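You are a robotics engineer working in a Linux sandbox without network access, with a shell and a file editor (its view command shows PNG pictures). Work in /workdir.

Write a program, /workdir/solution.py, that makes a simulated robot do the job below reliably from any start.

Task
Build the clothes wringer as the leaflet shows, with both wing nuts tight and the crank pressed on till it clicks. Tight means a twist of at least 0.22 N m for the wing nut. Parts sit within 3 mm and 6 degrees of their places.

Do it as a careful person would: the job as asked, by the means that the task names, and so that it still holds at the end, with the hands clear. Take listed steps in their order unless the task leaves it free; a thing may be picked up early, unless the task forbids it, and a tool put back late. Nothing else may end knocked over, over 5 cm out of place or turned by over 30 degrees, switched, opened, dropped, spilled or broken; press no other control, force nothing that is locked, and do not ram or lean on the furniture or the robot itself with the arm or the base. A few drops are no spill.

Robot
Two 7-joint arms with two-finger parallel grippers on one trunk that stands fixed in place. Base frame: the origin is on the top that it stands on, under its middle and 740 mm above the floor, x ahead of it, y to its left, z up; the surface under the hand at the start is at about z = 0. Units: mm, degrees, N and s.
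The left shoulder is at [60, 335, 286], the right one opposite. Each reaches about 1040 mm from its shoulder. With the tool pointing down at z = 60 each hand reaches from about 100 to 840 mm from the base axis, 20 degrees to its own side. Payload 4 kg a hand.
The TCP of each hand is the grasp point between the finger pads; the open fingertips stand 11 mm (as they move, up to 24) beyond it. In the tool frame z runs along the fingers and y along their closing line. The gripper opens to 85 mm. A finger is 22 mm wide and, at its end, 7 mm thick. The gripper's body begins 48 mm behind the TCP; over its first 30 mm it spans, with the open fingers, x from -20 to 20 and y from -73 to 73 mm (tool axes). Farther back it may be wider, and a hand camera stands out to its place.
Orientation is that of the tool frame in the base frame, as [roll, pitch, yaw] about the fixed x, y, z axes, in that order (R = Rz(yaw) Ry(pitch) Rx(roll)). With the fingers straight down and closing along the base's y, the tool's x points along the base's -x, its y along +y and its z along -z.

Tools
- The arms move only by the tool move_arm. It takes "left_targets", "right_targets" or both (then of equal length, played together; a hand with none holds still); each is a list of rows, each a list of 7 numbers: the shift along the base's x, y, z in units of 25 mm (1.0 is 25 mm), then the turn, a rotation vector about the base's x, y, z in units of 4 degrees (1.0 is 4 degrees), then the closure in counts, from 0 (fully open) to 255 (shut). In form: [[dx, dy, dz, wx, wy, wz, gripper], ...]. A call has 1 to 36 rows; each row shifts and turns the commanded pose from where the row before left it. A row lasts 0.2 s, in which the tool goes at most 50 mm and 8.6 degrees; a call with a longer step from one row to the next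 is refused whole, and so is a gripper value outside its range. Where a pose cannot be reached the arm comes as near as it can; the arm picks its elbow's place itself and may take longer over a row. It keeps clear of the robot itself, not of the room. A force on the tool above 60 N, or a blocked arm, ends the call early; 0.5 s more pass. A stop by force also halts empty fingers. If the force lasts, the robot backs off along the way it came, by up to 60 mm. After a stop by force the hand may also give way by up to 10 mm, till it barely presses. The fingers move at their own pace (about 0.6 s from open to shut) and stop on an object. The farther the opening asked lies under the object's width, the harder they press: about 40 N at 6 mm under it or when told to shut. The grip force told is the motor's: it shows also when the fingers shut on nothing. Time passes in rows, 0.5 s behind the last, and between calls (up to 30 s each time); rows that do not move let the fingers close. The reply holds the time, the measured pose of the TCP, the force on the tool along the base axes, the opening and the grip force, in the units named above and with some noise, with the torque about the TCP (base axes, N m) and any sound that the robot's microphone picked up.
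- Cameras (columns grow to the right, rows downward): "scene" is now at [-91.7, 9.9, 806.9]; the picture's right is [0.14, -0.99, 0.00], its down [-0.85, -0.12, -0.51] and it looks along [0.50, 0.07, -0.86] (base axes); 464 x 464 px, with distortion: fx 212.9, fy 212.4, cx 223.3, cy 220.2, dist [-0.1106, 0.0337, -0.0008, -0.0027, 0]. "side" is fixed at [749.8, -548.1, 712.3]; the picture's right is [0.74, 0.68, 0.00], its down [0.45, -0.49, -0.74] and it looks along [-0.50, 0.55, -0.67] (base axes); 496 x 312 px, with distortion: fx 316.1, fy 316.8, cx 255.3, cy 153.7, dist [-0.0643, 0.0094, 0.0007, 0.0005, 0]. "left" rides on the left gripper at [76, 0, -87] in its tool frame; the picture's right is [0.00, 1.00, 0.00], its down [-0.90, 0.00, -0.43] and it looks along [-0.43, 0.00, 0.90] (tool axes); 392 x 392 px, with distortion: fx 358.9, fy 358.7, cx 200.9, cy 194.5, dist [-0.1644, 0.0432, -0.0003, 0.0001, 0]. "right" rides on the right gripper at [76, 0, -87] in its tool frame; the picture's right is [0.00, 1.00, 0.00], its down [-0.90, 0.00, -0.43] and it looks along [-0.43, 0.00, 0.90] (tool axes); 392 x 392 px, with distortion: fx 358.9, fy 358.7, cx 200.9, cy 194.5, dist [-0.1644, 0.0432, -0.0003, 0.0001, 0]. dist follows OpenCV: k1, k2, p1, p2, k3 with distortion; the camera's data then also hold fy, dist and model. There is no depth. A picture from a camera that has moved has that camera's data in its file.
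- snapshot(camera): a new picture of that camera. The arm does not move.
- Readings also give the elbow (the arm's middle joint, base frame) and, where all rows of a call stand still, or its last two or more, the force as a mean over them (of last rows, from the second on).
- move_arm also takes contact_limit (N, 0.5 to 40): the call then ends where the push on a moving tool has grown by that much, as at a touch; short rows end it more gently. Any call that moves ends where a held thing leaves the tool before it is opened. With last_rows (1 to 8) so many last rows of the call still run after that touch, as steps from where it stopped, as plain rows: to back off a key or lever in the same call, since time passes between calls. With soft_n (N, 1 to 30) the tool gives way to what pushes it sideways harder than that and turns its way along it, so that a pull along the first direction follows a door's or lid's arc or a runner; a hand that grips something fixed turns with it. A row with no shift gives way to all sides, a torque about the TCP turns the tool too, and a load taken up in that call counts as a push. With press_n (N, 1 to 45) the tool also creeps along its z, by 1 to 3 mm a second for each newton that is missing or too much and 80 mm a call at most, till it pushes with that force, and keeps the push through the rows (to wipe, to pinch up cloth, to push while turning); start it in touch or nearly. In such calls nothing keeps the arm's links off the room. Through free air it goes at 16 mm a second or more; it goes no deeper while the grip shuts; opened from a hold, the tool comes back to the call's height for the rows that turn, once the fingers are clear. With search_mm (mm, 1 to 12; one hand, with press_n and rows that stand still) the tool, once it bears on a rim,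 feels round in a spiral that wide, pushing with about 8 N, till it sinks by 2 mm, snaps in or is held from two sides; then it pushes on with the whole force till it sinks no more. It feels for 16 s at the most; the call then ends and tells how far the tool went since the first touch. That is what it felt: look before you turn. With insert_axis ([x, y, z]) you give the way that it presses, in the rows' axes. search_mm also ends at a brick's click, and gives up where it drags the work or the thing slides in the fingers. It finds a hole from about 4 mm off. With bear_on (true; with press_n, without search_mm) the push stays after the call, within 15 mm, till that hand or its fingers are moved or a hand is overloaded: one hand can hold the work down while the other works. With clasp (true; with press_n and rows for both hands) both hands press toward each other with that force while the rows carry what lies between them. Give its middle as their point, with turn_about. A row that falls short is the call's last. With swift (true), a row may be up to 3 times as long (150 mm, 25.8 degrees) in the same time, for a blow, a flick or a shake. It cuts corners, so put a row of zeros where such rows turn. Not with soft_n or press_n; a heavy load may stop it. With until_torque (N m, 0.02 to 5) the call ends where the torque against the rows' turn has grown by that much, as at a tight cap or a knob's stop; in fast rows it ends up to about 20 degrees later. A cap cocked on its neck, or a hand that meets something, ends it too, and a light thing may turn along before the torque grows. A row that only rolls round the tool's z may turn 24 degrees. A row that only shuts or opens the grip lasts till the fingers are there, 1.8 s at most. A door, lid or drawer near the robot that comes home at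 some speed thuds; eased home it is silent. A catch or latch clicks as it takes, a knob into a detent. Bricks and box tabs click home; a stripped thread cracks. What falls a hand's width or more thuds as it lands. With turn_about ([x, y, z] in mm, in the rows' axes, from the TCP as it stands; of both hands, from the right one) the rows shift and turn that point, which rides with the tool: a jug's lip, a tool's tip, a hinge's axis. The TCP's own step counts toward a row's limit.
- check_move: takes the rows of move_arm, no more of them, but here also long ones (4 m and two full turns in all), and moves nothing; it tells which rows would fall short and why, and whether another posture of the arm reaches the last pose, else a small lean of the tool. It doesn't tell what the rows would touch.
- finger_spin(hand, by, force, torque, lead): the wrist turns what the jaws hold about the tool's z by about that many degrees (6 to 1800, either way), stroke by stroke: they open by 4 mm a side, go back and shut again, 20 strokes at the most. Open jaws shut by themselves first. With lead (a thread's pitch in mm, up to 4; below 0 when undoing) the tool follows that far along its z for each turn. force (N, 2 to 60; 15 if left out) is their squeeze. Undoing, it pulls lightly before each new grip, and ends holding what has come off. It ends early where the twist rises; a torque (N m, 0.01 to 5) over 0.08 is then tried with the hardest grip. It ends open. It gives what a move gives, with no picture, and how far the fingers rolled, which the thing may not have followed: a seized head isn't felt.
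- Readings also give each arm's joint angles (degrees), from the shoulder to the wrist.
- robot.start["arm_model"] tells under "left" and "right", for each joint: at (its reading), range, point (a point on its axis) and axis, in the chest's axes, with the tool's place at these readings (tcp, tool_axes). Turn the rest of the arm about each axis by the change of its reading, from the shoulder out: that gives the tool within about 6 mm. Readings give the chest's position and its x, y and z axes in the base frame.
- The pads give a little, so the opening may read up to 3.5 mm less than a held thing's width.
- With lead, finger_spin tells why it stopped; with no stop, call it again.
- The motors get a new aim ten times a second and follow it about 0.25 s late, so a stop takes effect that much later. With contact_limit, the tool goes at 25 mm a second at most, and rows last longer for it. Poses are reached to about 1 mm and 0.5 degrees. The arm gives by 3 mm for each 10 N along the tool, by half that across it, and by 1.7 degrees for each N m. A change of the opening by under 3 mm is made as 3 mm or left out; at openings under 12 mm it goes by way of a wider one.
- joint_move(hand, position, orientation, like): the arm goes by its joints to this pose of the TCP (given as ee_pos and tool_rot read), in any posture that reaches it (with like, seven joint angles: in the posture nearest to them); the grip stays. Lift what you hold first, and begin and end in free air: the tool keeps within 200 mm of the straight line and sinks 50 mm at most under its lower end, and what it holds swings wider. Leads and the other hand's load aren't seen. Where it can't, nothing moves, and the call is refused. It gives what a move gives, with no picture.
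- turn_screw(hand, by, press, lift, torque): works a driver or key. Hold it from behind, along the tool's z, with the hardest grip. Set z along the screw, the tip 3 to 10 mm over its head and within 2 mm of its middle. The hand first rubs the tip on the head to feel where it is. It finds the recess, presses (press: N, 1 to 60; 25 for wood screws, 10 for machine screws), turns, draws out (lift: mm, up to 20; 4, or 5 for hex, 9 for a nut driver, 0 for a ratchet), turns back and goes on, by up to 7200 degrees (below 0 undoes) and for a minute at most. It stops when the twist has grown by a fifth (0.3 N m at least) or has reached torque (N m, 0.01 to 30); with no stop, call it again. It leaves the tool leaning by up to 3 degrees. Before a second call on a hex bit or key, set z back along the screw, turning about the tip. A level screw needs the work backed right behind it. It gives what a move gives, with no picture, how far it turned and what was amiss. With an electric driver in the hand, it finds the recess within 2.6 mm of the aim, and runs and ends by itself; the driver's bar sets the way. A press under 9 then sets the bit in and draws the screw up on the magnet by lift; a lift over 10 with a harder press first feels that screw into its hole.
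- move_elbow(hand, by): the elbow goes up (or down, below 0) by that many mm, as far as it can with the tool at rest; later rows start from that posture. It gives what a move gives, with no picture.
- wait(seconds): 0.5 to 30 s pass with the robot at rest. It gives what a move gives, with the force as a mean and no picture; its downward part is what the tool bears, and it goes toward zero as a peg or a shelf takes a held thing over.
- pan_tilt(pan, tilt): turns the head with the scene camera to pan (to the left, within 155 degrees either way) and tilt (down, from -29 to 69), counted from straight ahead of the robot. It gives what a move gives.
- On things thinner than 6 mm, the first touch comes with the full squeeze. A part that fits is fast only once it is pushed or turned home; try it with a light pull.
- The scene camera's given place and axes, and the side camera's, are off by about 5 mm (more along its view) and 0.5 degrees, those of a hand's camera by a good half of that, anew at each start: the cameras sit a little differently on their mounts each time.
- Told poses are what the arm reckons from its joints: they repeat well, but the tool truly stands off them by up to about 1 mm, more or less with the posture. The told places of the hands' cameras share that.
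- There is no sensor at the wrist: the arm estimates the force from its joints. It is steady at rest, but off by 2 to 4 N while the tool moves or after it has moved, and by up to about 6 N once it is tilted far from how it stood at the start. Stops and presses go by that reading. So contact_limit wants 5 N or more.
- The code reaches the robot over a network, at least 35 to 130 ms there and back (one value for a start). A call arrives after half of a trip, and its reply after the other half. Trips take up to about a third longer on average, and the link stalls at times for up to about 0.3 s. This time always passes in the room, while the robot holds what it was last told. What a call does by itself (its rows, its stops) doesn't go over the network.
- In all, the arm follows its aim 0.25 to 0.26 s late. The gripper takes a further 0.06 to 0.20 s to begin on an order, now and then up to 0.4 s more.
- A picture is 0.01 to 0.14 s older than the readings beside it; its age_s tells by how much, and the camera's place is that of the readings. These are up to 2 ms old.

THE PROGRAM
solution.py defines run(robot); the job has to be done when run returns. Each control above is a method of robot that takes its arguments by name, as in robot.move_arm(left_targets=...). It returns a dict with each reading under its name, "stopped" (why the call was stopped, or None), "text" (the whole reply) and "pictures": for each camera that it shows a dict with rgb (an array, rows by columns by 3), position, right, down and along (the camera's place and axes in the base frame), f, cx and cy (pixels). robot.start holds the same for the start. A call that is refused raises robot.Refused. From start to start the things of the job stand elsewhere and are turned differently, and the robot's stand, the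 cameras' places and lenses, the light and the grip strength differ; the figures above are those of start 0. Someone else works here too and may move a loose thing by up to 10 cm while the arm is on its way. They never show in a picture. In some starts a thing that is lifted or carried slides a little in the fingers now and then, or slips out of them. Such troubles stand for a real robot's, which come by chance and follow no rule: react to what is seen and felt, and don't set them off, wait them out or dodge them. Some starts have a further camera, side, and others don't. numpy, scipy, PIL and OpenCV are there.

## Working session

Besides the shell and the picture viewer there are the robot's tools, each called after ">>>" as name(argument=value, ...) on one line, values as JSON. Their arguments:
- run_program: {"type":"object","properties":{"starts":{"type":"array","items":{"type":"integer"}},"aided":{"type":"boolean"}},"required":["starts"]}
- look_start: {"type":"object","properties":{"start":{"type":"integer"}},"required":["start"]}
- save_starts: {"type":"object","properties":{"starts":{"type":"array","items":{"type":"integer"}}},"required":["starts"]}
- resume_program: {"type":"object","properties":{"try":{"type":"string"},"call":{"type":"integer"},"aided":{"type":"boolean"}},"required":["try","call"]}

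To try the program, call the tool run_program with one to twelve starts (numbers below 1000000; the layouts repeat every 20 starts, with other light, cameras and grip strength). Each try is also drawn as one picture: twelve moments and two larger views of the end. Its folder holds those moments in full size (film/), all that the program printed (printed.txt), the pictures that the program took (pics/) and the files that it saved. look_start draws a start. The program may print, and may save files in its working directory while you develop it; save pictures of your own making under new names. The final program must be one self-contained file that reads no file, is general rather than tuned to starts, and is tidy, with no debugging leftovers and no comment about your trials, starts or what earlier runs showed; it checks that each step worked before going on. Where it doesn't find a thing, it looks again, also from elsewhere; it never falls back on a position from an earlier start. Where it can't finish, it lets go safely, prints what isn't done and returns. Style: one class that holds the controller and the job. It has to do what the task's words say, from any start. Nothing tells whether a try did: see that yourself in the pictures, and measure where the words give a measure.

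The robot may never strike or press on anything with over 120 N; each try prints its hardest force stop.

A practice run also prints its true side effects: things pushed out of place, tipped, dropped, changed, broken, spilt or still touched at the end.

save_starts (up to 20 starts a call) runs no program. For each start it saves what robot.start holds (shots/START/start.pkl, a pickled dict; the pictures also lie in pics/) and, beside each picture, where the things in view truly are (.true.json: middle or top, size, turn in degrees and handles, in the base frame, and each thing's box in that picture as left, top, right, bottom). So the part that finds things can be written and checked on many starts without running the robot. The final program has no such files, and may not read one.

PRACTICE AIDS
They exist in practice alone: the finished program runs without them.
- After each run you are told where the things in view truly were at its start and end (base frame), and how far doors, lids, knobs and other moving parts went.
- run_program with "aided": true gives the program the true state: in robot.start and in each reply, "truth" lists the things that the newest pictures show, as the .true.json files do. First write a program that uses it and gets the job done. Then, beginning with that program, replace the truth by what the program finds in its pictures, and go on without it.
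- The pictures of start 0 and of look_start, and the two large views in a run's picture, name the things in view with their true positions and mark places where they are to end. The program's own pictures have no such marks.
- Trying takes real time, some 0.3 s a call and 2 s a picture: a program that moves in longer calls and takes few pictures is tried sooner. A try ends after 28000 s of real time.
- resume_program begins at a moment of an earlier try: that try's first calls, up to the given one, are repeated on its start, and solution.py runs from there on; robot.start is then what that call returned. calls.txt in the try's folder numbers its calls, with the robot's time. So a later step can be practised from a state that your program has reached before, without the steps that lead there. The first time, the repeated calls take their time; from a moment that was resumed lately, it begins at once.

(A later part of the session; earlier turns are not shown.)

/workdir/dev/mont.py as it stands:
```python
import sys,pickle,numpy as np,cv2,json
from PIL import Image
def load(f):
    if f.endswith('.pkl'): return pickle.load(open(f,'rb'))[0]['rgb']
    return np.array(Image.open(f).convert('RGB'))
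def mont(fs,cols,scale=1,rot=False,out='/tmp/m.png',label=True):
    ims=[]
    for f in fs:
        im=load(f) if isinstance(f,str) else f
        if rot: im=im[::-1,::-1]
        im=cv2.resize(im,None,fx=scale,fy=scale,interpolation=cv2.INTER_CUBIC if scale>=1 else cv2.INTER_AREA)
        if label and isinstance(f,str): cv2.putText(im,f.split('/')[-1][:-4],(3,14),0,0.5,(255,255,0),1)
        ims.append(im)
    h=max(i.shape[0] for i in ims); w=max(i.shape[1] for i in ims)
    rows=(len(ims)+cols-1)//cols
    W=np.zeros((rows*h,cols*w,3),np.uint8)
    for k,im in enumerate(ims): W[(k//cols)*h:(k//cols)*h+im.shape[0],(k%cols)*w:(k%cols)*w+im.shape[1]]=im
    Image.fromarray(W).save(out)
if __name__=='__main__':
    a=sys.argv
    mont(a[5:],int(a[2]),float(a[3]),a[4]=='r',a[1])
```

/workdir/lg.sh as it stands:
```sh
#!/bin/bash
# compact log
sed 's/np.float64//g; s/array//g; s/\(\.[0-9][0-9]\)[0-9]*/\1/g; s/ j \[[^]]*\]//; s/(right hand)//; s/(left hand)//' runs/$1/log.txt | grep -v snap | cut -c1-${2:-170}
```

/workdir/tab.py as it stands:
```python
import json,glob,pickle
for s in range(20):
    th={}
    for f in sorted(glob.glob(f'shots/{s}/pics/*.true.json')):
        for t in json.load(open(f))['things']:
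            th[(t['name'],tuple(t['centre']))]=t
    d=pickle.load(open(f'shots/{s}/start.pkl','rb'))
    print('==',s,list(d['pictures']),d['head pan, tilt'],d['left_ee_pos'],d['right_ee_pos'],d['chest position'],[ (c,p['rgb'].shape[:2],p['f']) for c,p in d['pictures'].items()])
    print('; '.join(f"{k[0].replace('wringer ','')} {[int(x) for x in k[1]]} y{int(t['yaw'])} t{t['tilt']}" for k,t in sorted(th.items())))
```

```bash
cd /workdir; ls runs | tail -30; ls runs/032_start83 | tail -40; ls dev; ls pics | tail -30; python3 tab.py | head -60
```

```text
030_start52
030_start53
030_start55
030_start57
030_start59
030_start62
031_start60
031_start61
031_start63
031_start64
031_start65
031_start67
031_start68
031_start69
031_start70
031_start71
031_start72
031_start73
032_start80
032_start81
032_start83
032_start84
032_start86
032_start87
032_start89
032_start90
032_start92
032_start93
032_start96
032_start98
o847_held.pkl
o855_aim.jpg
o855_aim.pkl
o859_aim.jpg
o859_aim.pkl
o863_aim.jpg
o863_aim.pkl
o867_aim.jpg
o867_aim.pkl
o871_aim.jpg
o871_aim.pkl
o875_aim.jpg
o875_aim.pkl
o882_seated.jpg
o882_seated.mv
o887_seated.jpg
o887_seated.mv
o892_seated.jpg
o892_seated.mv
o897_seated.jpg
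o897_seated.mv
o902_seated.jpg
o902_seated.mv
pics
printed.txt
solution.py
state_156.pkl
state_213.pkl
state_258.pkl
state_304.pkl
state_364.pkl
state_419.pkl
state_467.pkl
state_514.pkl
state_56.pkl
state_567.pkl
state_636.pkl
state_730.pkl
state_823.pkl
state_99.pkl
base0.py
cal.pkl
collect.py
ctl0.py
e1.py
ed.py
geo.py
lib.py
mont.py
mv.py
shapes.py
t1.py
t2.py
t3.py
t4.py
t5.py
t6.py
t_col.py
t_col2.py
t_dbg.py
t_find.py
t_hand.py
t_hang.py
t_loc0.py
t_nut.py
t_pan.py
t_plan.py
t_slide.py
tools.py
vis.py
a.png
== 0 ['scene', 'right', 'left', 'side'] [8.2, 59.5] [429.9, 162.9, 343.7] [361.1, -107.5, 360.1] [0.2, 0.1, 285.8] [('scene', (464, 464), 212.9), ('right', (392, 392), 358.9), ('left', (392, 392), 358.9), ('side', (312, 496), 316.1)]
bearing block [187, -205, 15] y-90 t0; bearing block [249, -205, 15] y-90 t0; crank roller [280, 441, 24] y-90 t90; drip pan [280, 293, 15] y0 t0; leaf spring [280, -269, 13] y0 t0; pressure block [311, -205, 18] y-90 t0; pressure block [358, -180, 18] y85 t0; roller tray [280, 365, 7] y-90 t0; top bar [280, -351, 12] y0 t0; top roller [265, 371, 24] y-90 t90; wing nut [177, 88, 16] y0 t0; wing nut [177, 160, 16] y0 t0; crank [178, -9, 17] y0 t85; frame [385, 101, 101] y-4 t0; leaflet [535, -220, 133] y-90 t0; tray [280, -285, 7] y-90 t0
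== 1 ['scene', 'right', 'left', 'side'] [9.5, 55.3] [456.0, 295.9, 325.0] [453.8, -73.3, 298.7] [-0.1, 0.1, 285.7] [('scene', (464, 464), 244.8), ('right', (392, 392), 358.9), ('left', (392, 392), 358.9), ('side', (312, 496), 370.5)]
bearing block [187, -155, 15] y-90 t0; bearing block [249, -155, 15] y-90 t0; crank roller [280, 491, 24] y-90 t90; drip pan [280, 343, 15] y0 t0; leaf spring [280, -219, 13] y0 t0; pressure block [311, -155, 18] y-90 t0; pressure block [373, -155, 18] y-90 t0; roller tray [280, 415, 7] y-90 t0; top bar [280, -301, 12] y0 t0; top roller [265, 421, 24] y-90 t90; wing nut [177, 138, 16] y0 t0; wing nut [177, 210, 16] y0 t0; crank [178, 41, 17] y0 t85; frame [327, 132, 101] y101 t0; leaflet [538, -166, 133] y-91 t0; tray [280, -235, 7] y-90 t0
== 2 ['scene', 'right', 'left', 'side'] [3.1, 61.3] [434.0, 151.3, 308.5] [430.2, -162.2, 283.8] [0.0, -0.0, 285.7] [('scene', (464, 464), 250.3), ('right', (392, 392), 358.9), ('left', (392, 392), 358.9), ('side', (312, 496), 367.0)]
bearing block [237, -205, 15] y-90 t0; bearing block [299, -205, 15] y-90 t0; crank roller [330, 441, 24] y-90 t90; crank tray [235, 58, 8] y-92 t0; drip pan [330, 293, 15] y0 t0; leaf spring [330, -269, 13] y0 t0; pressure block [361, -205, 18] y-90 t0; pressure block [440, -225, 18] y-166 t0; top bar [330, -351, 12] y0 t0; top roller [315, 371, 24] y-90 t90; wing nut [236, 86, 16] y-2 t0; wing nut [238, 158, 16] y-2 t0; crank [234, -11, 17] y-2 t85; frame [393, 77, 101] y-78 t0; leaflet [590, -223, 133] y-91 t0; tray [330, -285, 7] y-90 t0
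== 3 ['scene', 'right', 'left', 'side'] [3.2, 58.3] [407.9, 212.1, 354.9] [432.7, -156.5, 362.8] [-0.0, -0.1, 285.6] [('scene', (464, 464), 216.6), ('right', (392, 392), 358.9), ('left', (392, 392), 358.9), ('side', (312, 496), 403.2)]
bearing block [187, -205, 15] y-90 t0; bearing block [249, -205, 15] y-90 t0; crank roller [280, 441, 24] y-90 t90; drip pan [280, 293, 15] y0 t0; leaf spring [280, -269, 13] y0 t0; pressure block [317, -191, 18] y-95 t0; pressure block [373, -205, 18] y-90 t0; roller tray [280, 365, 7] y-90 t0; top bar [280, -351, 12] y0 t0; top roller [265, 371, 24] y-90 t90; wing nut [156, 70, 13] y175 t90; wing nut [197, 155, 16] y-3 t0; crank [188, -14, 17] y-4 t85; frame [343, 42, 101] y-97 t0; leaflet [535, -220, 133] y-90 t0; tray [280, -285, 7] y-90 t0
== 4 ['scene', 'right', 'left', 'side'] [-5.9, 61.5] [542.1, 29.1, 319.2] [484.0, -546.4, 310.6] [0.1, 0.1, 285.8] [('scene', (464, 464), 243.2), ('right', (392, 392), 358.9), ('left', (392, 392), 358.9), ('side', (312, 496), 379.2)]
bearing block [187, -305, 15] y-90 t0; bearing block [249, -305, 15] y-90 t0; crank roller [280, 341, 24] y-90 t90; drip pan [280, 193, 15] y0 t0; leaf spring [280, -369, 13] y0 t0; pressure block [299, -320, 18] y2 t0; pressure block [352, -318, 18] y-114 t0; top bar [280, -451, 12] y0 t0; top roller [265, 271, 24] y-90 t90; wing nut [203, 44, 16] y-2 t0; wing nut [222, -27, 13] y126 t90; crank [197, -125, 17] y-3 t85; frame [343, -82, 101] y-96 t0; leaflet [545, -289, 133] y-90 t0; tray [280, -385, 7] y-90 t0
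== 5 ['scene', 'right', 'left', 'side'] [10.7, 63.5] [444.1, 312.0, 316.5] [455.8, -61.2, 362.6] [-0.1, 0.0, 285.9] [('scene', (464, 464), 265.3), ('right', (392, 392), 358.9), ('left', (392, 392), 358.9), ('side', (312, 496), 309.9)]
bearing block [187, -155, 15] y-90 t0; bearing block [249, -155, 15] y-90 t0; crank roller [280, 491, 24] y-90 t90; drip pan [280, 343, 15] y0 t0; leaf spring [280, -219, 13] y0 t0; pressure block [294, -150, 18] y51 t0; pressure block [346, -172, 18] y-55 t0; roller tray [280, 415, 7] y-90 t0; top bar [280, -301, 12] y0 t0; top roller [265, 421, 24] y-90 t90; wing nut [186, 200, 16] y2 t0; wing nut [200, 141, 13] y-74 t90; crank [193, 31, 17] y2 t85; frame [349, 118, 101] y-92 t0; leaflet [545, -155, 133] y-90 t0; tray [280, -235, 7] y-90 t0
== 6 ['scene', 'right', 'left', 'side'] [11.7, 67.1] [433.3, 154.2, 347.2] [497.6, -218.0, 303.5] [-0.1, 0.2, 285.8] [('scene', (464, 464), 211.2), ('right', (392, 392), 358.9), ('left', (392, 392), 358.9), ('side', (312, 496), 403.2)]
bearing block [187, -205, 15] y-90 t0; bearing block [249, -205, 15] y-90 t0; crank roller [280, 441, 24] y-90 t90; drip pan [280, 293, 15] y0 t0; leaf spring [280, -269, 13] y0 t0; pressure block [311, -205, 18] y-90 t0; pressure block [391, -182, 18] y16 t0; roller tray [280, 365, 7] y-90 t0; top bar [280, -351, 12] y0 t0; top roller [265, 371, 24] y-90 t90; wing nut [177, 160, 16] y0 t0; wing nut [195, 50, 13] y173 t90; crank [178, -9, 17] y0 t85; frame [327, 52, 101] y-85 t0; leaflet [538, -219, 133] y-92 t0; tray [280, -285, 7] y-90 t0
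== 7 ['scene', 'right', 'left', 'side'] [-5.7, 49.4] [436.5, 145.3, 350.7] [477.8, -258.5, 338.3] [-0.0, -0.1, 285.7] [('scene', (464, 464), 209.2), ('right', (392, 392), 358.9), ('left', (392, 392), 358.9), ('side', (312, 496), 403.2)]
bearing block [237, -255, 15] y-90 t0; bearing block [299, -255, 15] y-90 t0; crank roller [330, 391, 24] y-90 t90; drip pan [330, 243, 15] y0 t0; leaf spring [330, -319, 13] y0 t0; pressure block [351, -234, 18] y29 t0; pressure block [446, -270, 18] y-142 t0; roller tray [330, 315, 7] y-90 t0; top bar [330, -401, 12] y0 t0; top roller [315, 321, 24] y-90 t90; wing nut [227, 38, 16] y0 t0; wing nut [227, 110, 16] y0 t0; crank [228, -59, 17] y0 t85; frame [371, 28, 101] y-85 t0; leaflet [585, -270, 133] y-90 t0; tray [330, -335, 7] y-90 t0
== 8 ['scene', 'right', 'left', 'side'] [-3.1, 68.8] [455.0, 66.5, 380.3] [464.6, -374.3, 272.8] [0.1, 0.1, 285.8] [('scene', (464, 464), 221.7), ('right', (392, 392), 358.9), ('left', (392, 392), 358.9), ('side', (312, 496), 403.2)]
bearing block [187, -255, 15] y-90 t0; bearing block [249, -255, 15] y-90 t0; crank roller [280, 391, 24] y-90 t90; drip pan [280, 243, 15] y0 t0; leaf spring [280, -319, 13] y0 t0; pressure block [311, -255, 18] y-90 t0; pressure block [394, -270, 18] y87 t0; top bar [280, -401, 12] y0 t0; top roller [265, 321, 24] y-90 t90; wing nut [177, 38, 16] y0 t0; wing nut [177, 110, 16] y0 t0; crank [178, -59, 17] y0 t85; frame [331, -4, 101] y-82 t0; leaflet [537, -287, 133] y-91 t0; tray [280, -335, 7] y-90 t0
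== 9 ['scene', 'right', 'left', 'side'] [-6.7, 62.3] [457.8, 37.7, 381.5] [478.2, -416.9, 331.9] [-0.1, -0.0, 285.8] [('scene', (464, 464), 225.8), ('right', (392, 392), 358.9), ('left', (392, 392), 358.9), ('side', (312, 496), 393.2)]
bearing block [187, -305, 15] y-90 t0; bearing block [249, -305, 15] y-90 t0; crank roller [280, 341, 24] y-90 t90; drip pan [280, 193, 15] y0 t0; leaf spring [280, -369, 13] y0 t0; pressure block [320, -296, 18] y89 t0; pressure block [391, -325, 18] y-2 t0; top bar [280, -451, 12] y0 t0; top roller [265, 271, 24] y-90 t90; wing nut [144, -47, 13] y177 t90; wing nut [177, 60, 16] y0 t0; crank [178, -109, 17] y0 t85; frame [319, -60, 101] y-80 t0; leaflet [541, -304, 133] y-91 t0; tray [280, -385, 7] y-90 t0
== 10 ['scene', 'right', 'left', 'side'] [-9.7, 62.9] [459.7, -5.2, 381.3] [424.8, -339.0, 302.5] [-0.0, -0.1, 285.8] [('scene', (464, 464), 205.0), ('right', (392, 392), 358.9), ('left', (392, 392), 358.9), ('side', (312, 496), 403.2)]
bearing block [190, -311, 15] y-90 t0; bearing block [252, -311, 15] y-90 t0; crank roller [280, 341, 24] y-90 t90; drip pan [280, 193, 15] y0 t0; leaf spring [282, -376, 13] y0 t0; pressure block [314, -312, 18] y-90 t0; pressure block [390, -333, 18] y14 t0; top bar [282, -458, 12] y0 t0; top roller [265, 271, 24] y-90 t90; wing nut [147, -32, 13] y178 t90; wing nut [181, 47, 16] y1 t0; crank [185, -122, 17] y1 t85; frame [324, -6, 101] y-89 t0; leaflet [535, -320, 133] y-90 t0; tray [282, -392, 7] y-90 t0
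== 11 ['scene', 'right', 'left', 'side'] [-8.6, 61.8] [459.3, 20.6, 363.9] [377.1, -391.1, 330.4] [-0.0, -0.2, 285.7] [('scene', (464, 464), 215.7), ('right', (392, 392), 358.9), ('left', (392, 392), 358.9), ('side', (312, 496), 403.2)]
bearing block [187, -305, 15] y-90 t0; bearing block [249, -305, 15] y-90 t0; crank roller [280, 341, 24] y-90 t90; drip pan [280, 193, 15] y0 t0; leaf spring [280, -369, 13] y0 t0; pressure block [311, -305, 18] y-90 t0; pressure block [399, -318, 18] y98 t0; top bar [280, -451, 12] y0 t0; top roller [265, 271, 24] y-90 t90; wing nut [177, 60, 16] y0 t0; wing nut [207, -34, 13] y-73 t90; crank [178, -109, 17] y0 t85; frame [336, -50, 101] y-90 t0; leaflet [538, -347, 133] y-90 t0; tray [280, -385, 7] y-90 t0
== 12 ['scene', 'right', 'left', 'side'] [2.0, 64.9] [397.3, 230.6, 287.5] [358.8, -111.1, 378.0] [-0.2, 0.0, 285.7] [('scene', (464, 464), 241.2), ('right', (392, 392), 358.9), ('left', (392, 392), 358.9), ('side', (312, 496), 304.3)]
bearing block [237, -205, 15] y-90 t0; bearing block [303, -186, 15] y-154 t0; crank roller [330, 441, 24] y-90 t90; crank tray [227, 60, 8] y-90 t0; drip pan [330, 293, 15] y0 t0; leaf spring [330, -269, 13] y0 t0; pressure block [361, -205, 18] y-90 t0; pressure block [423, -205, 18] y-90 t0; roller tray [330, 365, 7] y-90 t0; top bar [330, -351, 12] y0 t0; top roller [315, 371, 24] y-90 t90; wing nut [203, 85, 13] y-162 t90; wing nut [227, 160, 16] y0 t0; crank [228, -9, 17] y0 t85; frame [424, 120, 101] y-167 t0; leaflet [589, -205, 133] y-91 t0
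== 13 ['scene', 'right', 'left', 'side'] [12.0, 63.5] [402.2, 222.0, 298.8] [441.9, -124.2, 297.0] [0.2, 0.1, 285.9] [('scene', (464, 464), 215.1), ('right', (392, 392), 358.9), ('left', (392, 392), 358.9), ('side', (312, 496), 367.7)]
bearing block [237, -155, 15] y-90 t0; bearing block [299, -155, 15] y-90 t0; crank roller [330, 491, 24] y-90 t90; crank tray [240, 97, 8] y-92 t0; drip pan [330, 343, 15] y0 t0; leaf spring [330, -219, 13] y0 t0; pressure block [361, -155, 18] y-90 t0; pressure block [423, -155, 18] y-90 t0; top bar [330, -301, 12] y0 t0; top roller [315, 421, 24] y-90 t90; wing nut [244, 197, 16] y-2 t0; wing nut [267, 116, 13] y-145 t90; crank [238, 28, 17] y-3 t85; frame [397, 105, 101] y-100 t0; leaflet [586, -172, 133] y-89 t0; tray [330, -235, 7] y-90 t0
== 14 ['scene', 'right', 'left', 'side'] [0.5, 59.1] [445.9, 113.3, 286.7] [414.5, -199.2, 349.1] [-0.1, 0.0, 285.9] [('scene', (464, 464), 250.4), ('right', (392, 392), 358.9), ('left', (392, 392), 358.9), ('side', (312, 496), 369.4)]
bearing block [237, -255, 15] y-90 t0; bearing block [299, -255, 15] y-90 t0; crank roller [330, 391, 24] y-90 t90; crank tray [227, 10, 8] y-90 t0; drip pan [330, 243, 15] y0 t0; leaf spring [330, -319, 13] y0 t0; pressure block [361, -255, 18] y-90 t0; pressure block [450, -240, 18] y170 t0; roller tray [330, 315, 7] y-90 t0; top bar [330, -401, 12] y0 t0; top roller [315, 321, 24] y-90 t90; wing nut [227, 38, 16] y0 t0; wing nut [227, 110, 16] y0 t0; crank [228, -59, 17] y0 t85; frame [396, 21, 101] y-94 t0; leaflet [592, -283, 133] y-92 t0
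== 15 ['scene', 'right', 'left', 'side'] [1.9, 65.4] [439.8, 134.2, 343.5] [368.4, -275.8, 358.7] [-0.1, 0.1, 285.8] [('scene', (464, 464), 274.5), ('right', (392, 392), 358.9), ('left', (392, 392), 358.9), ('side', (312, 496), 403.2)]
bearing block [237, -255, 15] y-90 t0; bearing block [299, -255, 15] y-90 t0; crank roller [330, 391, 24] y-90 t90; drip pan [330, 243, 15] y0 t0; leaf spring [330, -319, 13] y0 t0; pressure block [361, -255, 18] y-90 t0; pressure block [436, -261, 18] y-57 t0; roller tray [330, 315, 7] y-90 t0; top bar [330, -401, 12] y0 t0; top roller [315, 321, 24] y-90 t90; wing nut [238, 107, 16] y1 t0; wing nut [261, 25, 13] y128 t90; crank [241, -62, 17] y0 t85; frame [389, 1, 101] y95 t0; leaflet [588, -284, 133] y-90 t0; tray [330, -335, 7] y-90 t0
== 16 ['scene', 'right', 'left', 'side'] [-6.9, 68.6] [542.8, 4.3, 324.4] [364.0, -281.6, 335.9] [-0.1, -0.0, 285.9] [('scene', (464, 464), 259.4), ('right', (392, 392), 358.9), ('left', (392, 392), 358.9), ('side', (312, 496), 335.3)]
bearing block [237, -305, 15] y-90 t0; bearing block [299, -305, 15] y-90 t0; crank roller [330, 341, 24] y-90 t90; crank tray [227, -40, 8] y-90 t0; drip pan [330, 193, 15] y0 t0; leaf spring [330, -369, 13] y0 t0; pressure block [361, -305, 18] y-90 t0; pressure block [405, -320, 18] y51 t0; top bar [330, -451, 12] y0 t0; top roller [315, 271, 24] y-90 t90; wing nut [165, -6, 9] y51 t90; wing nut [227, 60, 16] y0 t0; crank [228, -109, 17] y0 t85; frame [361, -64, 101] y-94 t0; leaflet [585, -320, 133] y-90 t0; tray [330, -385, 7] y-90 t0
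== 17 ['scene', 'right', 'left', 'side'] [-4.8, 60.1] [535.3, 94.2, 272.7] [353.8, -293.6, 340.1] [0.1, 0.2, 285.7] [('scene', (464, 464), 213.4), ('right', (392, 392), 358.9), ('left', (392, 392), 358.9), ('side', (312, 496), 307.2)]
bearing block [238, -304, 15] y-91 t0; bearing block [302, -323, 15] y23 t0; crank roller [330, 341, 24] y-90 t90; drip pan [330, 193, 15] y0 t0; leaf spring [331, -369, 13] y-1 t0; pressure block [362, -305, 18] y-91 t0; pressure block [406, -286, 18] y25 t0; roller tray [330, 265, 7] y-90 t0; top bar [330, -451, 12] y-1 t0; top roller [315, 271, 24] y-90 t90; wing nut [198, -14, 13] y-83 t90; wing nut [227, 60, 16] y0 t0; crank [228, -109, 17] y0 t85; frame [368, -40, 101] y-85 t0; leaflet [590, -307, 133] y-90 t0; tray [330, -385, 7] y-91 t0
== 18 ['scene', 'right', 'left', 'side'] [2.9, 50.7] [369.1, 73.3, 327.5] [407.1, -214.2, 295.7] [0.0, -0.0, 285.9] [('scene', (464, 464), 235.7), ('right', (392, 392), 358.9), ('left', (392, 392), 358.9), ('side', (312, 496), 403.2)]
bearing block [237, -255, 15] y-90 t0; bearing block [299, -255, 15] y-90 t0; crank roller [330, 391, 24] y-90 t90; crank tray [227, 10, 8] y-90 t0; drip pan [330, 243, 15] y0 t0; leaf spring [330, -319, 13] y0 t0; pressure block [361, -255, 18] y-90 t0; pressure block [439, -241, 18] y70 t0; top bar [330, -401, 12] y0 t0; top roller [315, 321, 24] y-90 t90; wing nut [210, 21, 13] y-136 t90; wing nut [227, 110, 16] y0 t0; crank [228, -59, 17] y0 t85; frame [378, 22, 101] y-87 t0; leaflet [585, -270, 133] y-90 t0; tray [330, -335, 7] y-90 t0
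== 19 ['scene', 'right', 'left', 'side'] [0.6, 50.8] [438.9, 135.7, 334.7] [459.1, -290.9, 325.3] [0.0, 0.0, 285.9] [('scene', (464, 464), 237.1), ('right', (392, 392), 358.9), ('left', (392, 392), 358.9), ('side', (312, 496), 329.6)]
bearing block [237, -255, 15] y-90 t0; bearing block [295, -231, 15] y83 t0; crank roller [330, 391, 24] y-90 t90; drip pan [330, 243, 15] y0 t0; leaf spring [330, -319, 13] y0 t0; pressure block [361, -255, 18] y-90 t0; pressure block [423, -255, 18] y-90 t0; roller tray [330, 315, 7] y-90 t0; top bar [330, -401, 12] y0 t0; top roller [315, 321, 24] y-90 t90; wing nut [227, 110, 16] y0 t0; wing nut [258, 17, 13] y90 t90; crank [228, -59, 17] y0 t85; frame [388, -16, 101] y-102 t0; leaflet [585, -270, 133] y-90 t0; tray [330, -335, 7] y-90 t0
```

```bash
cd /workdir; ./lg.sh 032_start83 200 | awk '/KEEP crank [0-9]/{f=1} f' | head -120
```

```text
==== KEEP crank 823
#824 t1774/2871 3 l [348.3 -54.7 290.1] [-179.8 0. -55.3] F [0.8 0.3 0.8] T [-0.07 0.06 0.1 ] o 85.1 0.1
#825 t1777/2873 13 l [193.5 36.4 289.9] [-179.9 -24.9 -120.1] F [1. -0.3 -0.3] T [0.03 0.07 0.14] o 85.1 0.1
#826 t1778/2874 move_elbow l {'by': 300} [193.5 36.3 289.9] [180. -24.9 -120.1] F [0.9 -0.5 -0.3] T [0.06 0.06 0.14] o 85.1 0.1
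#827 t1780/2876 8 l [192.5 37. 118.1] [180. -24.9 -120.1] F [1.1 -1.9 1.3] T [0.04 0.12 -0.03] o 85.1 0.0
#829 t1783/2878 8 l [192.2 36.9 289.5] [179.9 -25.1 -120. ] F [0.8 0. 1. ] T [-0.14 0.07 -0.03] o 85.1 0.0
#830 t1787/2882 20 l [189.2 6.2 289.8] [-178.8 -1. -0.3] F [1.1 -1.3 0.3] T [0.15 0.03 0.16] o 85.1 0.0
#831 t1788/2882 move_elbow l {'by': 300} [189.2 6.3 290. ] [-178.8 -1. -0.4] F [0.9 -1.2 0.3] T [0.13 0. 0.15] o 85.1 0.0
#832 t1791/2884 8 l [189.4 6.2 122.6] [-178.2 -1.3 -0.4] F [0.9 0.2 1.4] T [-0.1 -0.24 0.07] o 85.1 0.0
#834 t1793/2886 8 l [189.2 6.5 290.3] [-178.3 -1.3 -0.4] F [0.4 -1.8 0.9] T [0.1 -0.18 0.01] o 85.1 0.1
#835 t1796/2889 13 l [174. -3.2 290.1] [-178.5 -0.8 -90.3] F [2.4 -1.1 0.9] T [0.07 0.04 0.11] o 85.1 0.0
#836 t1797/2890 move_elbow l {'by': 300} [173.9 -3.2 290.2] [-178.5 -0.8 -90.2] F [2.3 -1.1 1. ] T [0.09 0.05 0.11] o 85.1 0.1
#837 t1800/2891 8 l [173.5 -3.9 122.2] [-178.5 -1.1 -90.2] F [2. -0.1 1.4] T [-0.09 0.22 0.11] o 85.1 0.0
inspect crank [166.38 22.44 16.15] -93 [0.12 0.98 0.13] True [0.81 0.88 851. ] TRUE [188.0, -14.0, 17.0] y-4.0 t85 d[-0.05 0.87 -0. ]
plan crank 0.67 left 0.12 ((0.31), 0) 0 lean [23.61 5.38 -0. ] [-28.3 17.41 0. ] w 24 84 -93
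#839 t1817/2923 5 l [180.1 31.3 111.3] [171.7 22.6 -97.2] F [0.3 -2. 1.5] T [0.11 0.04 0.08] o 85.1 0.1
near [-0.16 -0.5 0.59] [166.22 21.94 16.75] [6.27 80.32 7.35] 0.9 TRUE [188.0, -14.0, 17.0] y-4.0 t85 d[-0.63 0.35 -0.21]
#841 t1819/2925 3 l [175.1 16.5 89.8] [172. 23.3 -96.9] F [-0.6 -0.7 1.4] T [0.16 -0.08 0.1 ] o 85.1 0.1
#842 t1820/2926 3 l [175.1 16.7 89.7] [172. 23.3 -96.9] F [-0.56 -0.66 1.45] T [0.13 -0.08 0.09] o 35.1 0.1
#843 t1821/2927 2 l [171.9 16.3 64.9] [172. 23.4 -96.9] F [-1.2 -0.7 2.3] T [0.13 -0.4 0.09] o 35.1 0.0
near [-0.05 -0.23 0.47] [166.17 21.72 17.22] [5.5 81.27 6.76] 0.76 TRUE [188.0, -14.0, 17.0] y-4.0 t85 d[-0.91 -0.1 -0.3 ]
#845 t1825/2931 13 l {'contact_limit': 8} [168.4 15.9 36.3] [172.8 24. -96.6] F [3.1 -0.4 2.2] T [0.05 0.35 0.14] o 35.1 0.0
#846 t1827/2933 3 l [168.8 16. 36.4] [172.8 24. -96.6] F [1.94 -0.92 1.78] T [0.12 0.21 0.02] o 23.9 32.9
held [1.21 0.22 -0.32 0.19 -1.03 0.13] seen [0.91 0.21 0.33 0.84 -0.52 0.46] 0.78 0.78 TRUE [188.0, -14.0, 17.0] y-4.0 t85 d[-2.03 -0.07 0.24]
#848 t1829/2937 5 l [168.9 16.1 60.5] [172.7 24. -96.6] F [0.8 0.2 -1.7] T [-0.07 0.1 0.11] o 23.9 33.1
#849 t1830/2938 3 l [168.7 16. 90.6] [172.7 24. -96.6] F [2.7 -1.1 1.2] T [0.21 0.25 0.26] o 23.9 32.9
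#850 t1832/2941 4 l [187.1 42.6 90.8] [179.8 19. -70.6] F [1.4 -0.2 -1.4] T [0.22 0.04 0.03] o 23.9 33.0
#851 t1834/2944 9 l [186.1 42.1 289.8] [179.8 19. -70.8] F [2.3 -1. 0.8] T [0.13 0.3 0.15] o 23.9 33.2
#852 t1840/2952 27 l [298.6 211. 289.5] [-163.1 28. 90.5] F [-0.2 1.3 1.8] T [0.03 -0.08 0.17] o 23.9 33.7
#853 t1842/2953 move_elbow l {'by': 300} [298.4 210.8 289.6] [-163.2 28. 90.4] F [-0.2 1.5 1.9] T [0.02 -0.09 0.18] o 23.9 33.6
#854 t1842/2954 2 l [298.9 211.8 290. ] [-163.2 28.1 90.9] F [0. -1.5 0.8] T [0.31 -0.14 -0.06] o 23.9 33.3
watch 0.24 0.81 0.83 TRUE [275.0, 243.0, 277.0] y172.0 t91 d[-1.71 4.95 -0.49]
frame [-0.85 -0.05 0.13 -0. -0. 0.04] [(0.84)]
guide [-0.08 0.42 0.05 -0. -0. 0.04]
#856 t1844/2958 4 l [367.9 202.4 289.5] [-163.1 27.7 91. ] F [-0.6 -0.2 0.5] T [0.17 -0.01 0.16] o 23.9 33.4
#857 t1852/2969 36 l {'contact_limit': 9} [367.8 202.2 110. ] [-163.1 27.7 91. ] F [1.8 -0.7 -1.5] T [0.01 0.23 -0.09] o 23.9 33.1
#858 t1854/2971 5 l {'contact_limit': 9} [368.5 202.3 90.2] [-163.1 27.7 90.9] F [0.4 0. -0.1] T [-0.03 -0.01 -0.06] o 23.9 33.4
watch 0.2 0.8 0.79 TRUE [344.0, 233.0, 77.0] y172.0 t90 d[-2.33 5. -0.72]
frame [-0.91 -0.04 0.03 -0. 0. 0.04] [(0.84), (0.57)]
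guide [-0.08 0.78 0.08 -0. -0. 0.04]
#860 t1856/2975 4 l [367. 198.6 89.7] [-163.1 27.7 90.9] F [0.4 -0.4 -1.4] T [-0.09 0.07 0.07] o 23.9 33.0
#861 t1859/2981 24 l {'contact_limit': 9} [366.1 190.3 89.9] [-163.1 27.7 90.9] F [0. 1.1 -0.7] T [-0.16 -0.14 0.29] o 23.9 33.3 stopped in row 11 : the force on the tool changed by as much as was ask
POKE crank [0. 0.] 17.87
#862 t1861/2984 7 l [366.6 200.6 90.2] [-163.3 28.2 90.9] F [-1.1 -1.5 1. ] T [0.27 -0.39 0.18] o 23.9 33.6
watch SLID 2.31 0.47 0.77 TRUE [342.0, 231.0, 75.0] y172.0 t94 d[-2.76 2.78 -0.49]
frame [-0.9 -0.05 -0.07 -0. 0. 0.04] [(0.84), (0.6)]
guide [-0.15 0.39 -0.31 -0. 0. 0.04]
#864 t1863/2988 4 l [367.7 194.9 89.8] [-163.6 24.6 89.3] F [0.2 -0.6 0.2] T [0.01 -0.21 0.15] o 23.9 32.9
#865 t1866/2992 22 l {'contact_limit': 9} [366.3 188.3 90.1] [-163.7 24.3 89.5] F [0.6 0.9 -1.6] T [-0.25 -0.09 0.09] o 23.9 32.2 stopped in row 10 : the force on the tool changed by as much as was as
POKE crank [0. 0.] 17.2
#866 t1868/2995 7 l [368. 199. 90.4] [-163.5 24.7 89.2] F [-1. -2.2 0.5] T [0.31 -0.21 0.08] o 23.9 32.8
watch SLID 2.43 0.29 0.56 TRUE [343.0, 231.0, 73.0] y172.0 t98 d[-2.66 0.93 -0.71]
frame [-0.96 -0.08 0.09 -0. -0. 0.02] [(0.85), (0.63)]
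guide [-0.09 0.37 -0.16 -0. -0. 0.02]
#868 t1870/2999 4 l [365.9 194.9 90.9] [-163.7 24.8 88.2] F [-1.1 -0.4 -0.3] T [0.01 -0.31 0.17] o 23.9 32.6
#869 t1872/3004 22 l {'contact_limit': 9} [366. 188.4 90.2] [-163.3 24.3 88.3] F [-0.1 -0.1 1.3] T [-0.08 -0.05 0.25] o 23.9 32.9 stopped in row 9 : the force on the tool changed by as much as was ask
POKE crank [1. 0.] 17.94
#870 t1874/3007 6 l [367.1 198.5 91. ] [-164. 24.8 87.5] F [1.5 -0.9 1.4] T [-0.11 0.08 0.01] o 23.9 32.8
watch 1.75 0.53 0.65 TRUE [342.0, 232.0, 73.0] y171.0 t98 d[-2.2 0.37 -0.96]
frame [-0.82 -0.01 -0.05 -0. 0. 0.05] [(0.83), (0.6)]
guide [-0.07 0.45 -0.33 -0. 0. 0.05]
#872 t1876/3011 4 l [367.5 194.7 90.3] [-163.6 24.6 87.9] F [-0.5 -1. 0.6] T [0.18 -0.34 0.14] o 23.9 33.1
#873 t1879/3016 22 l {'contact_limit': 9} [367.1 186.7 90.8] [-163.7 24.4 88. ] F [1. -0.5 0.5] T [0.34 -0.17 -0.02] o 23.9 33.2 stopped in row 10 : the force on the tool changed by as much as was ask
POKE crank [-1. 0.] 16.36
#874 t1881/3019 7 l [368.6 197.8 89.7] [-163.3 24.5 88.1] F [-0.3 -0.1 0.8] T [0.07 -0.03 0.09] o 23.9 32.5
watch SLID 2.42 0.41 0.68 TRUE [344.0, 231.0, 72.0] y171.0 t99 d[-2.38 -0.08 -0.28]
frame [-0.92 -0.09 0.13 -0. -0. 0.02] [(0.85), (0.63)]
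guide [-0.05 0.44 -0.14 -0. -0. 0.02]
#876 t1883/3022 4 l [367. 192.9 91.4] [-164.3 19.9 88.4] F [-0.1 -0.3 0.6] T [0.14 -0.22 0.13] o 23.9 32.6
#877 t1888/3036 22 l {'contact_limit': 9} [364.4 170.1 91.8] [-164.1 19.5 88.3] F [0. 1. 2.5] T [0.1 -0.35 -0.06] o 23.9 32.5 stopped in row 22 : the force on the tool changed by as much as was asked;
POKE crank [0. 1.] 0.87
#878 t1890/3041 6 l [364.7 169.9 91.6] [-164. 19.2 88.4] F [-0.57 8.92 2.63] T [0.19 -0.33 -0.12] o 23.9 32.6
#880 t1893/3051 4 l [364.4 168.7 92. ] [-164.1 18.8 88.4] F [0.7 0.6 1.3] T [0.13 -0.13 -0.18] o 23.9 32.9
#881 t1895/3054 3 l [364.4 168.7 91.9] [-164.1 18.8 88.4] F [0.21 -0.2 1.24] T [0.04 -0.1 -0.18] o 35.9 0.2
SEATED crank 1 True 1.7 [0.16 0. 1.66 103.01 0.35 0.85] [0.79 0.77] TRUE [340.0, 204.0, 79.0] y173.0 t90 d[-1.04 4.85 -0.98]
#883 t1898/3059 5 l {'contact_limit': 10} [370.7 174. 85.9] [-139.4 27.1 103.9] F [-0.2 -0.5 2.4] T [0.26 -0.33 0.08] o 35.9 0.1
#884 t1900/3063 3 l [370.3 174.1 86.3] [-139.3 27.1 103.9] F [-0.94 -0.27 2.42] T [0.17 -0.34 0.1 ] o 22.0 26.6
#885 t1903/3074 11 l [361.3 175.2 89.4] [-175.3 34. 85.2] F [-0.44 0.49 0.76] T [-0.26 0.06 0.13] o 22.0 26.7
#886 t1905/3078 3 l [362. 175.6 89.6] [-175.9 33.8 84.9] F [0.21 -0.01 0.89] T [0.13 0.02 0.12] o 35.5 0.0
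SEATED crank 1 True 1.4 [0.58 0.6 1.12 70.56 0.47 0.6 ] [0.69 0.83] TRUE [341.0, 204.0, 65.0] y173.0 t90 d[-1.38 -8.61 -1.22]
#888 t1909/3084 8 l {'contact_limit': 10} [373.1 175.5 83.6] [-126.9 22. 109.3] F [-1.9 1.1 3.8] T [0.03 -0.77 0.32] o 35.5 0.0
#889 t1910/3088 3 l [372.9 175.5 84. ] [-126.8 22. 109.3] F [-2.11 1.87 4.26] T [0.13 -0.69 0.22] o 22.0 23.5
#890 t1913/3098 11 l [364.9 176.5 88.9] [-161. 32.5 93.2] F [-0.49 3.92 1.83] T [0.05 -0.22 0.01] o 22.0 23.2
#891 t1915/3101 3 l [365.1 175.1 89. ] [-161. 32.5 93.2] F [0.17 0.71 1.65] T [0.26 -0.12 0.09] o 35.5 0.0
SEATED crank 1 True 1.1 [0.01 0.79 0.78 38.98 -0.9 -0.35] [0.81 0.81] TRUE [348.0, 203.0, 54.0] y173.0 t90 d[-1.02 -19.06 -9.24]
#893 t1918/3106 2 l {'contact_limit': 10} [365.2 175.2 88.9] [-160.4 32.6 93.5] F [0.1 -0.5 0.2] T [0.24 -0.19 0.07] o 35.5 0.0
#894 t1920/3110 3 l [364.8 174.9 88.6] [-160.6 32.6 93.3] F [0.12 -1.88 0.76] T [0.31 -0.25 0.21] o 22.0 23.7
#895 t1923/3122 11 l [356.2 175.9 88.9] [162. 32.5 72.5] F [3.42 0.45 -0.57] T [0.03 0. 0.08] o 22.0 23.9
#896 t1924/3124 3 l [355.1 175.9 88.6] [162. 32.5 72.5] F [1.45 1.18 -0.34] T [-0.34 0.05 -0.04] o 35.5 0.0
SEATED crank 1 True 0.8 [-0.27 0.66 0.4 13.22 -1.12 -0.19] [0.82 0.75] TRUE [359.0, 201.0, 49.0] y173.0 t90 d[-1.48 -24.95 -18.56]
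#898 t1929/3133 9 l {'contact_limit': 10} [369. 174.5 86.1] [-139.1 27. 104. ] F [-0.9 -1. 0.9] T [0.04 -0.32 0.1 ] o 35.5 0.2
#899 t1931/3136 3 l [370. 174.7 86.8] [-139.3 27.1 104. ] F [1.72 0. 2.07] T [0.04 -0.32 0.07] o 22.0 23.4
#900 t1934/3145 11 l [366.8 175.4 88.6] [-153.5 31.1 96.9] F [1.33 0.04 1.97] T [0.35 -0.33 0.14] o 22.0 23.2
#901 t1935/3148 3 l [365.7 175.1 88.6] [-153.5 31.1 96.9] F [-0.2 -0.18 0.73] T [0.13 -0.17 0.19] o 35.5 0.0
SEATED crank 1 True 0.6 [-0.27 0.53 0.23 -0.32 -1.25 0.07] [0.81 0.79] TRUE [364.0, 201.0, 49.0] y-10.0 t90 d[69.84 21.89 -25.04]
#903 t1939/3153 8 l [378.1 190.4 111.4] [-153.6 31.1 96.9] F [0.1 0.3 1.1] T [0.13 -0.26 0.19] o 35.5 0.1
#904 t1941/3155 3 l [378. 190.3 111.3] [-153.6 31.1 96.9] F [0.03 0.31 1.22] T [0.14 -0.27 0.18] o 46.7 0.1
#905 t1943/3156 6 l [387.4 189.7 134.8] [-153.6 31.1 96.9] F [0.2 -0.9 0.7] T [0.1 -0.26 -0.01] o 46.7 0.1
#906 t1945/3158 7 l [387.3 189.8 259.6] [-153.6 31. 96.9] F [-0.1 0.9 0.9] T [0. -0.16 0. ] o 46.7 0.2
#907 t1946/3159 3 l [387.4 189.8 259.4] [-153.6 31.1 96.9] F [-0.24 1.09 0.85] T [0.01 -0.19 0.03] o 85.1 0.1
#908 t1948/3161 6 l [387.4 189.7 360.6] [-153.6 31.1 96.9] F [-0.2 0.8 0.7] T [0.13 -0.2 0.12] o 85.1 0.0
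#909 t1955/3166 29 l [300.5 520.3 360.3] [-179.8 0. -89.9] F [0. -1.8 0.1] T [0.28 -0.16 -0.17] o 85.1 0.0
#910 t1956/3167 move_elbow l {'by': 300} [300.6 520.1 360.2] [-179.8 0.1 -89.8] F [-0.1 -1.8 0.2] T [0.27 -0.15 -0.16] o 85.1 0.0
#911 t1957/3168 2 l [300.3 520. 360.3] [179.9 0. -90.1] F [1.2 -1.5 2.1] T [0.33 -0.14 0.11] o 85.1 0.1
END 1956.8
```

```bash
cd /workdir; python3 dev/mont.py pics/a.png 3 0.7 n runs/032_start83/o847_held.jpg runs/032_start83/o855_aim.jpg runs/032_start83/o859_aim.jpg runs/032_start83/o875_aim.jpg runs/032_start83/o882_seated.jpg runs/032_start83/o902_seated.jpg; ls runs/032_start83/film runs/032_start83/*.png; ls runs/004_start0 | head -60
```

```text
runs/032_start83/film.png

runs/032_start83/film:
00_0s.png
01_46s.png
02_113s.png
03_210s.png
04_299s.png
05_483s.png
06_667s.png
07_964s.png
08_1135s.png
09_1405s.png
10_1645s.png
11_1957s.png
a0.pkl
a1.pkl
a2.pkl
a3.pkl
a4.pkl
a5.pkl
a6.pkl
a7.pkl
a8.pkl
a9.pkl
b0.pkl
b1.pkl
b2.pkl
b3.pkl
b4.pkl
c0.pkl
c1.pkl
c2.pkl
c3.pkl
c4.pkl
c5.pkl
c6.pkl
c7.pkl
c8.pkl
calls.txt
d0.pkl
d1.pkl
d2.pkl
d3.pkl
d4.pkl
d5.pkl
d6.pkl
d7.pkl
film
film.png
pics
printed.txt
solution.py
```

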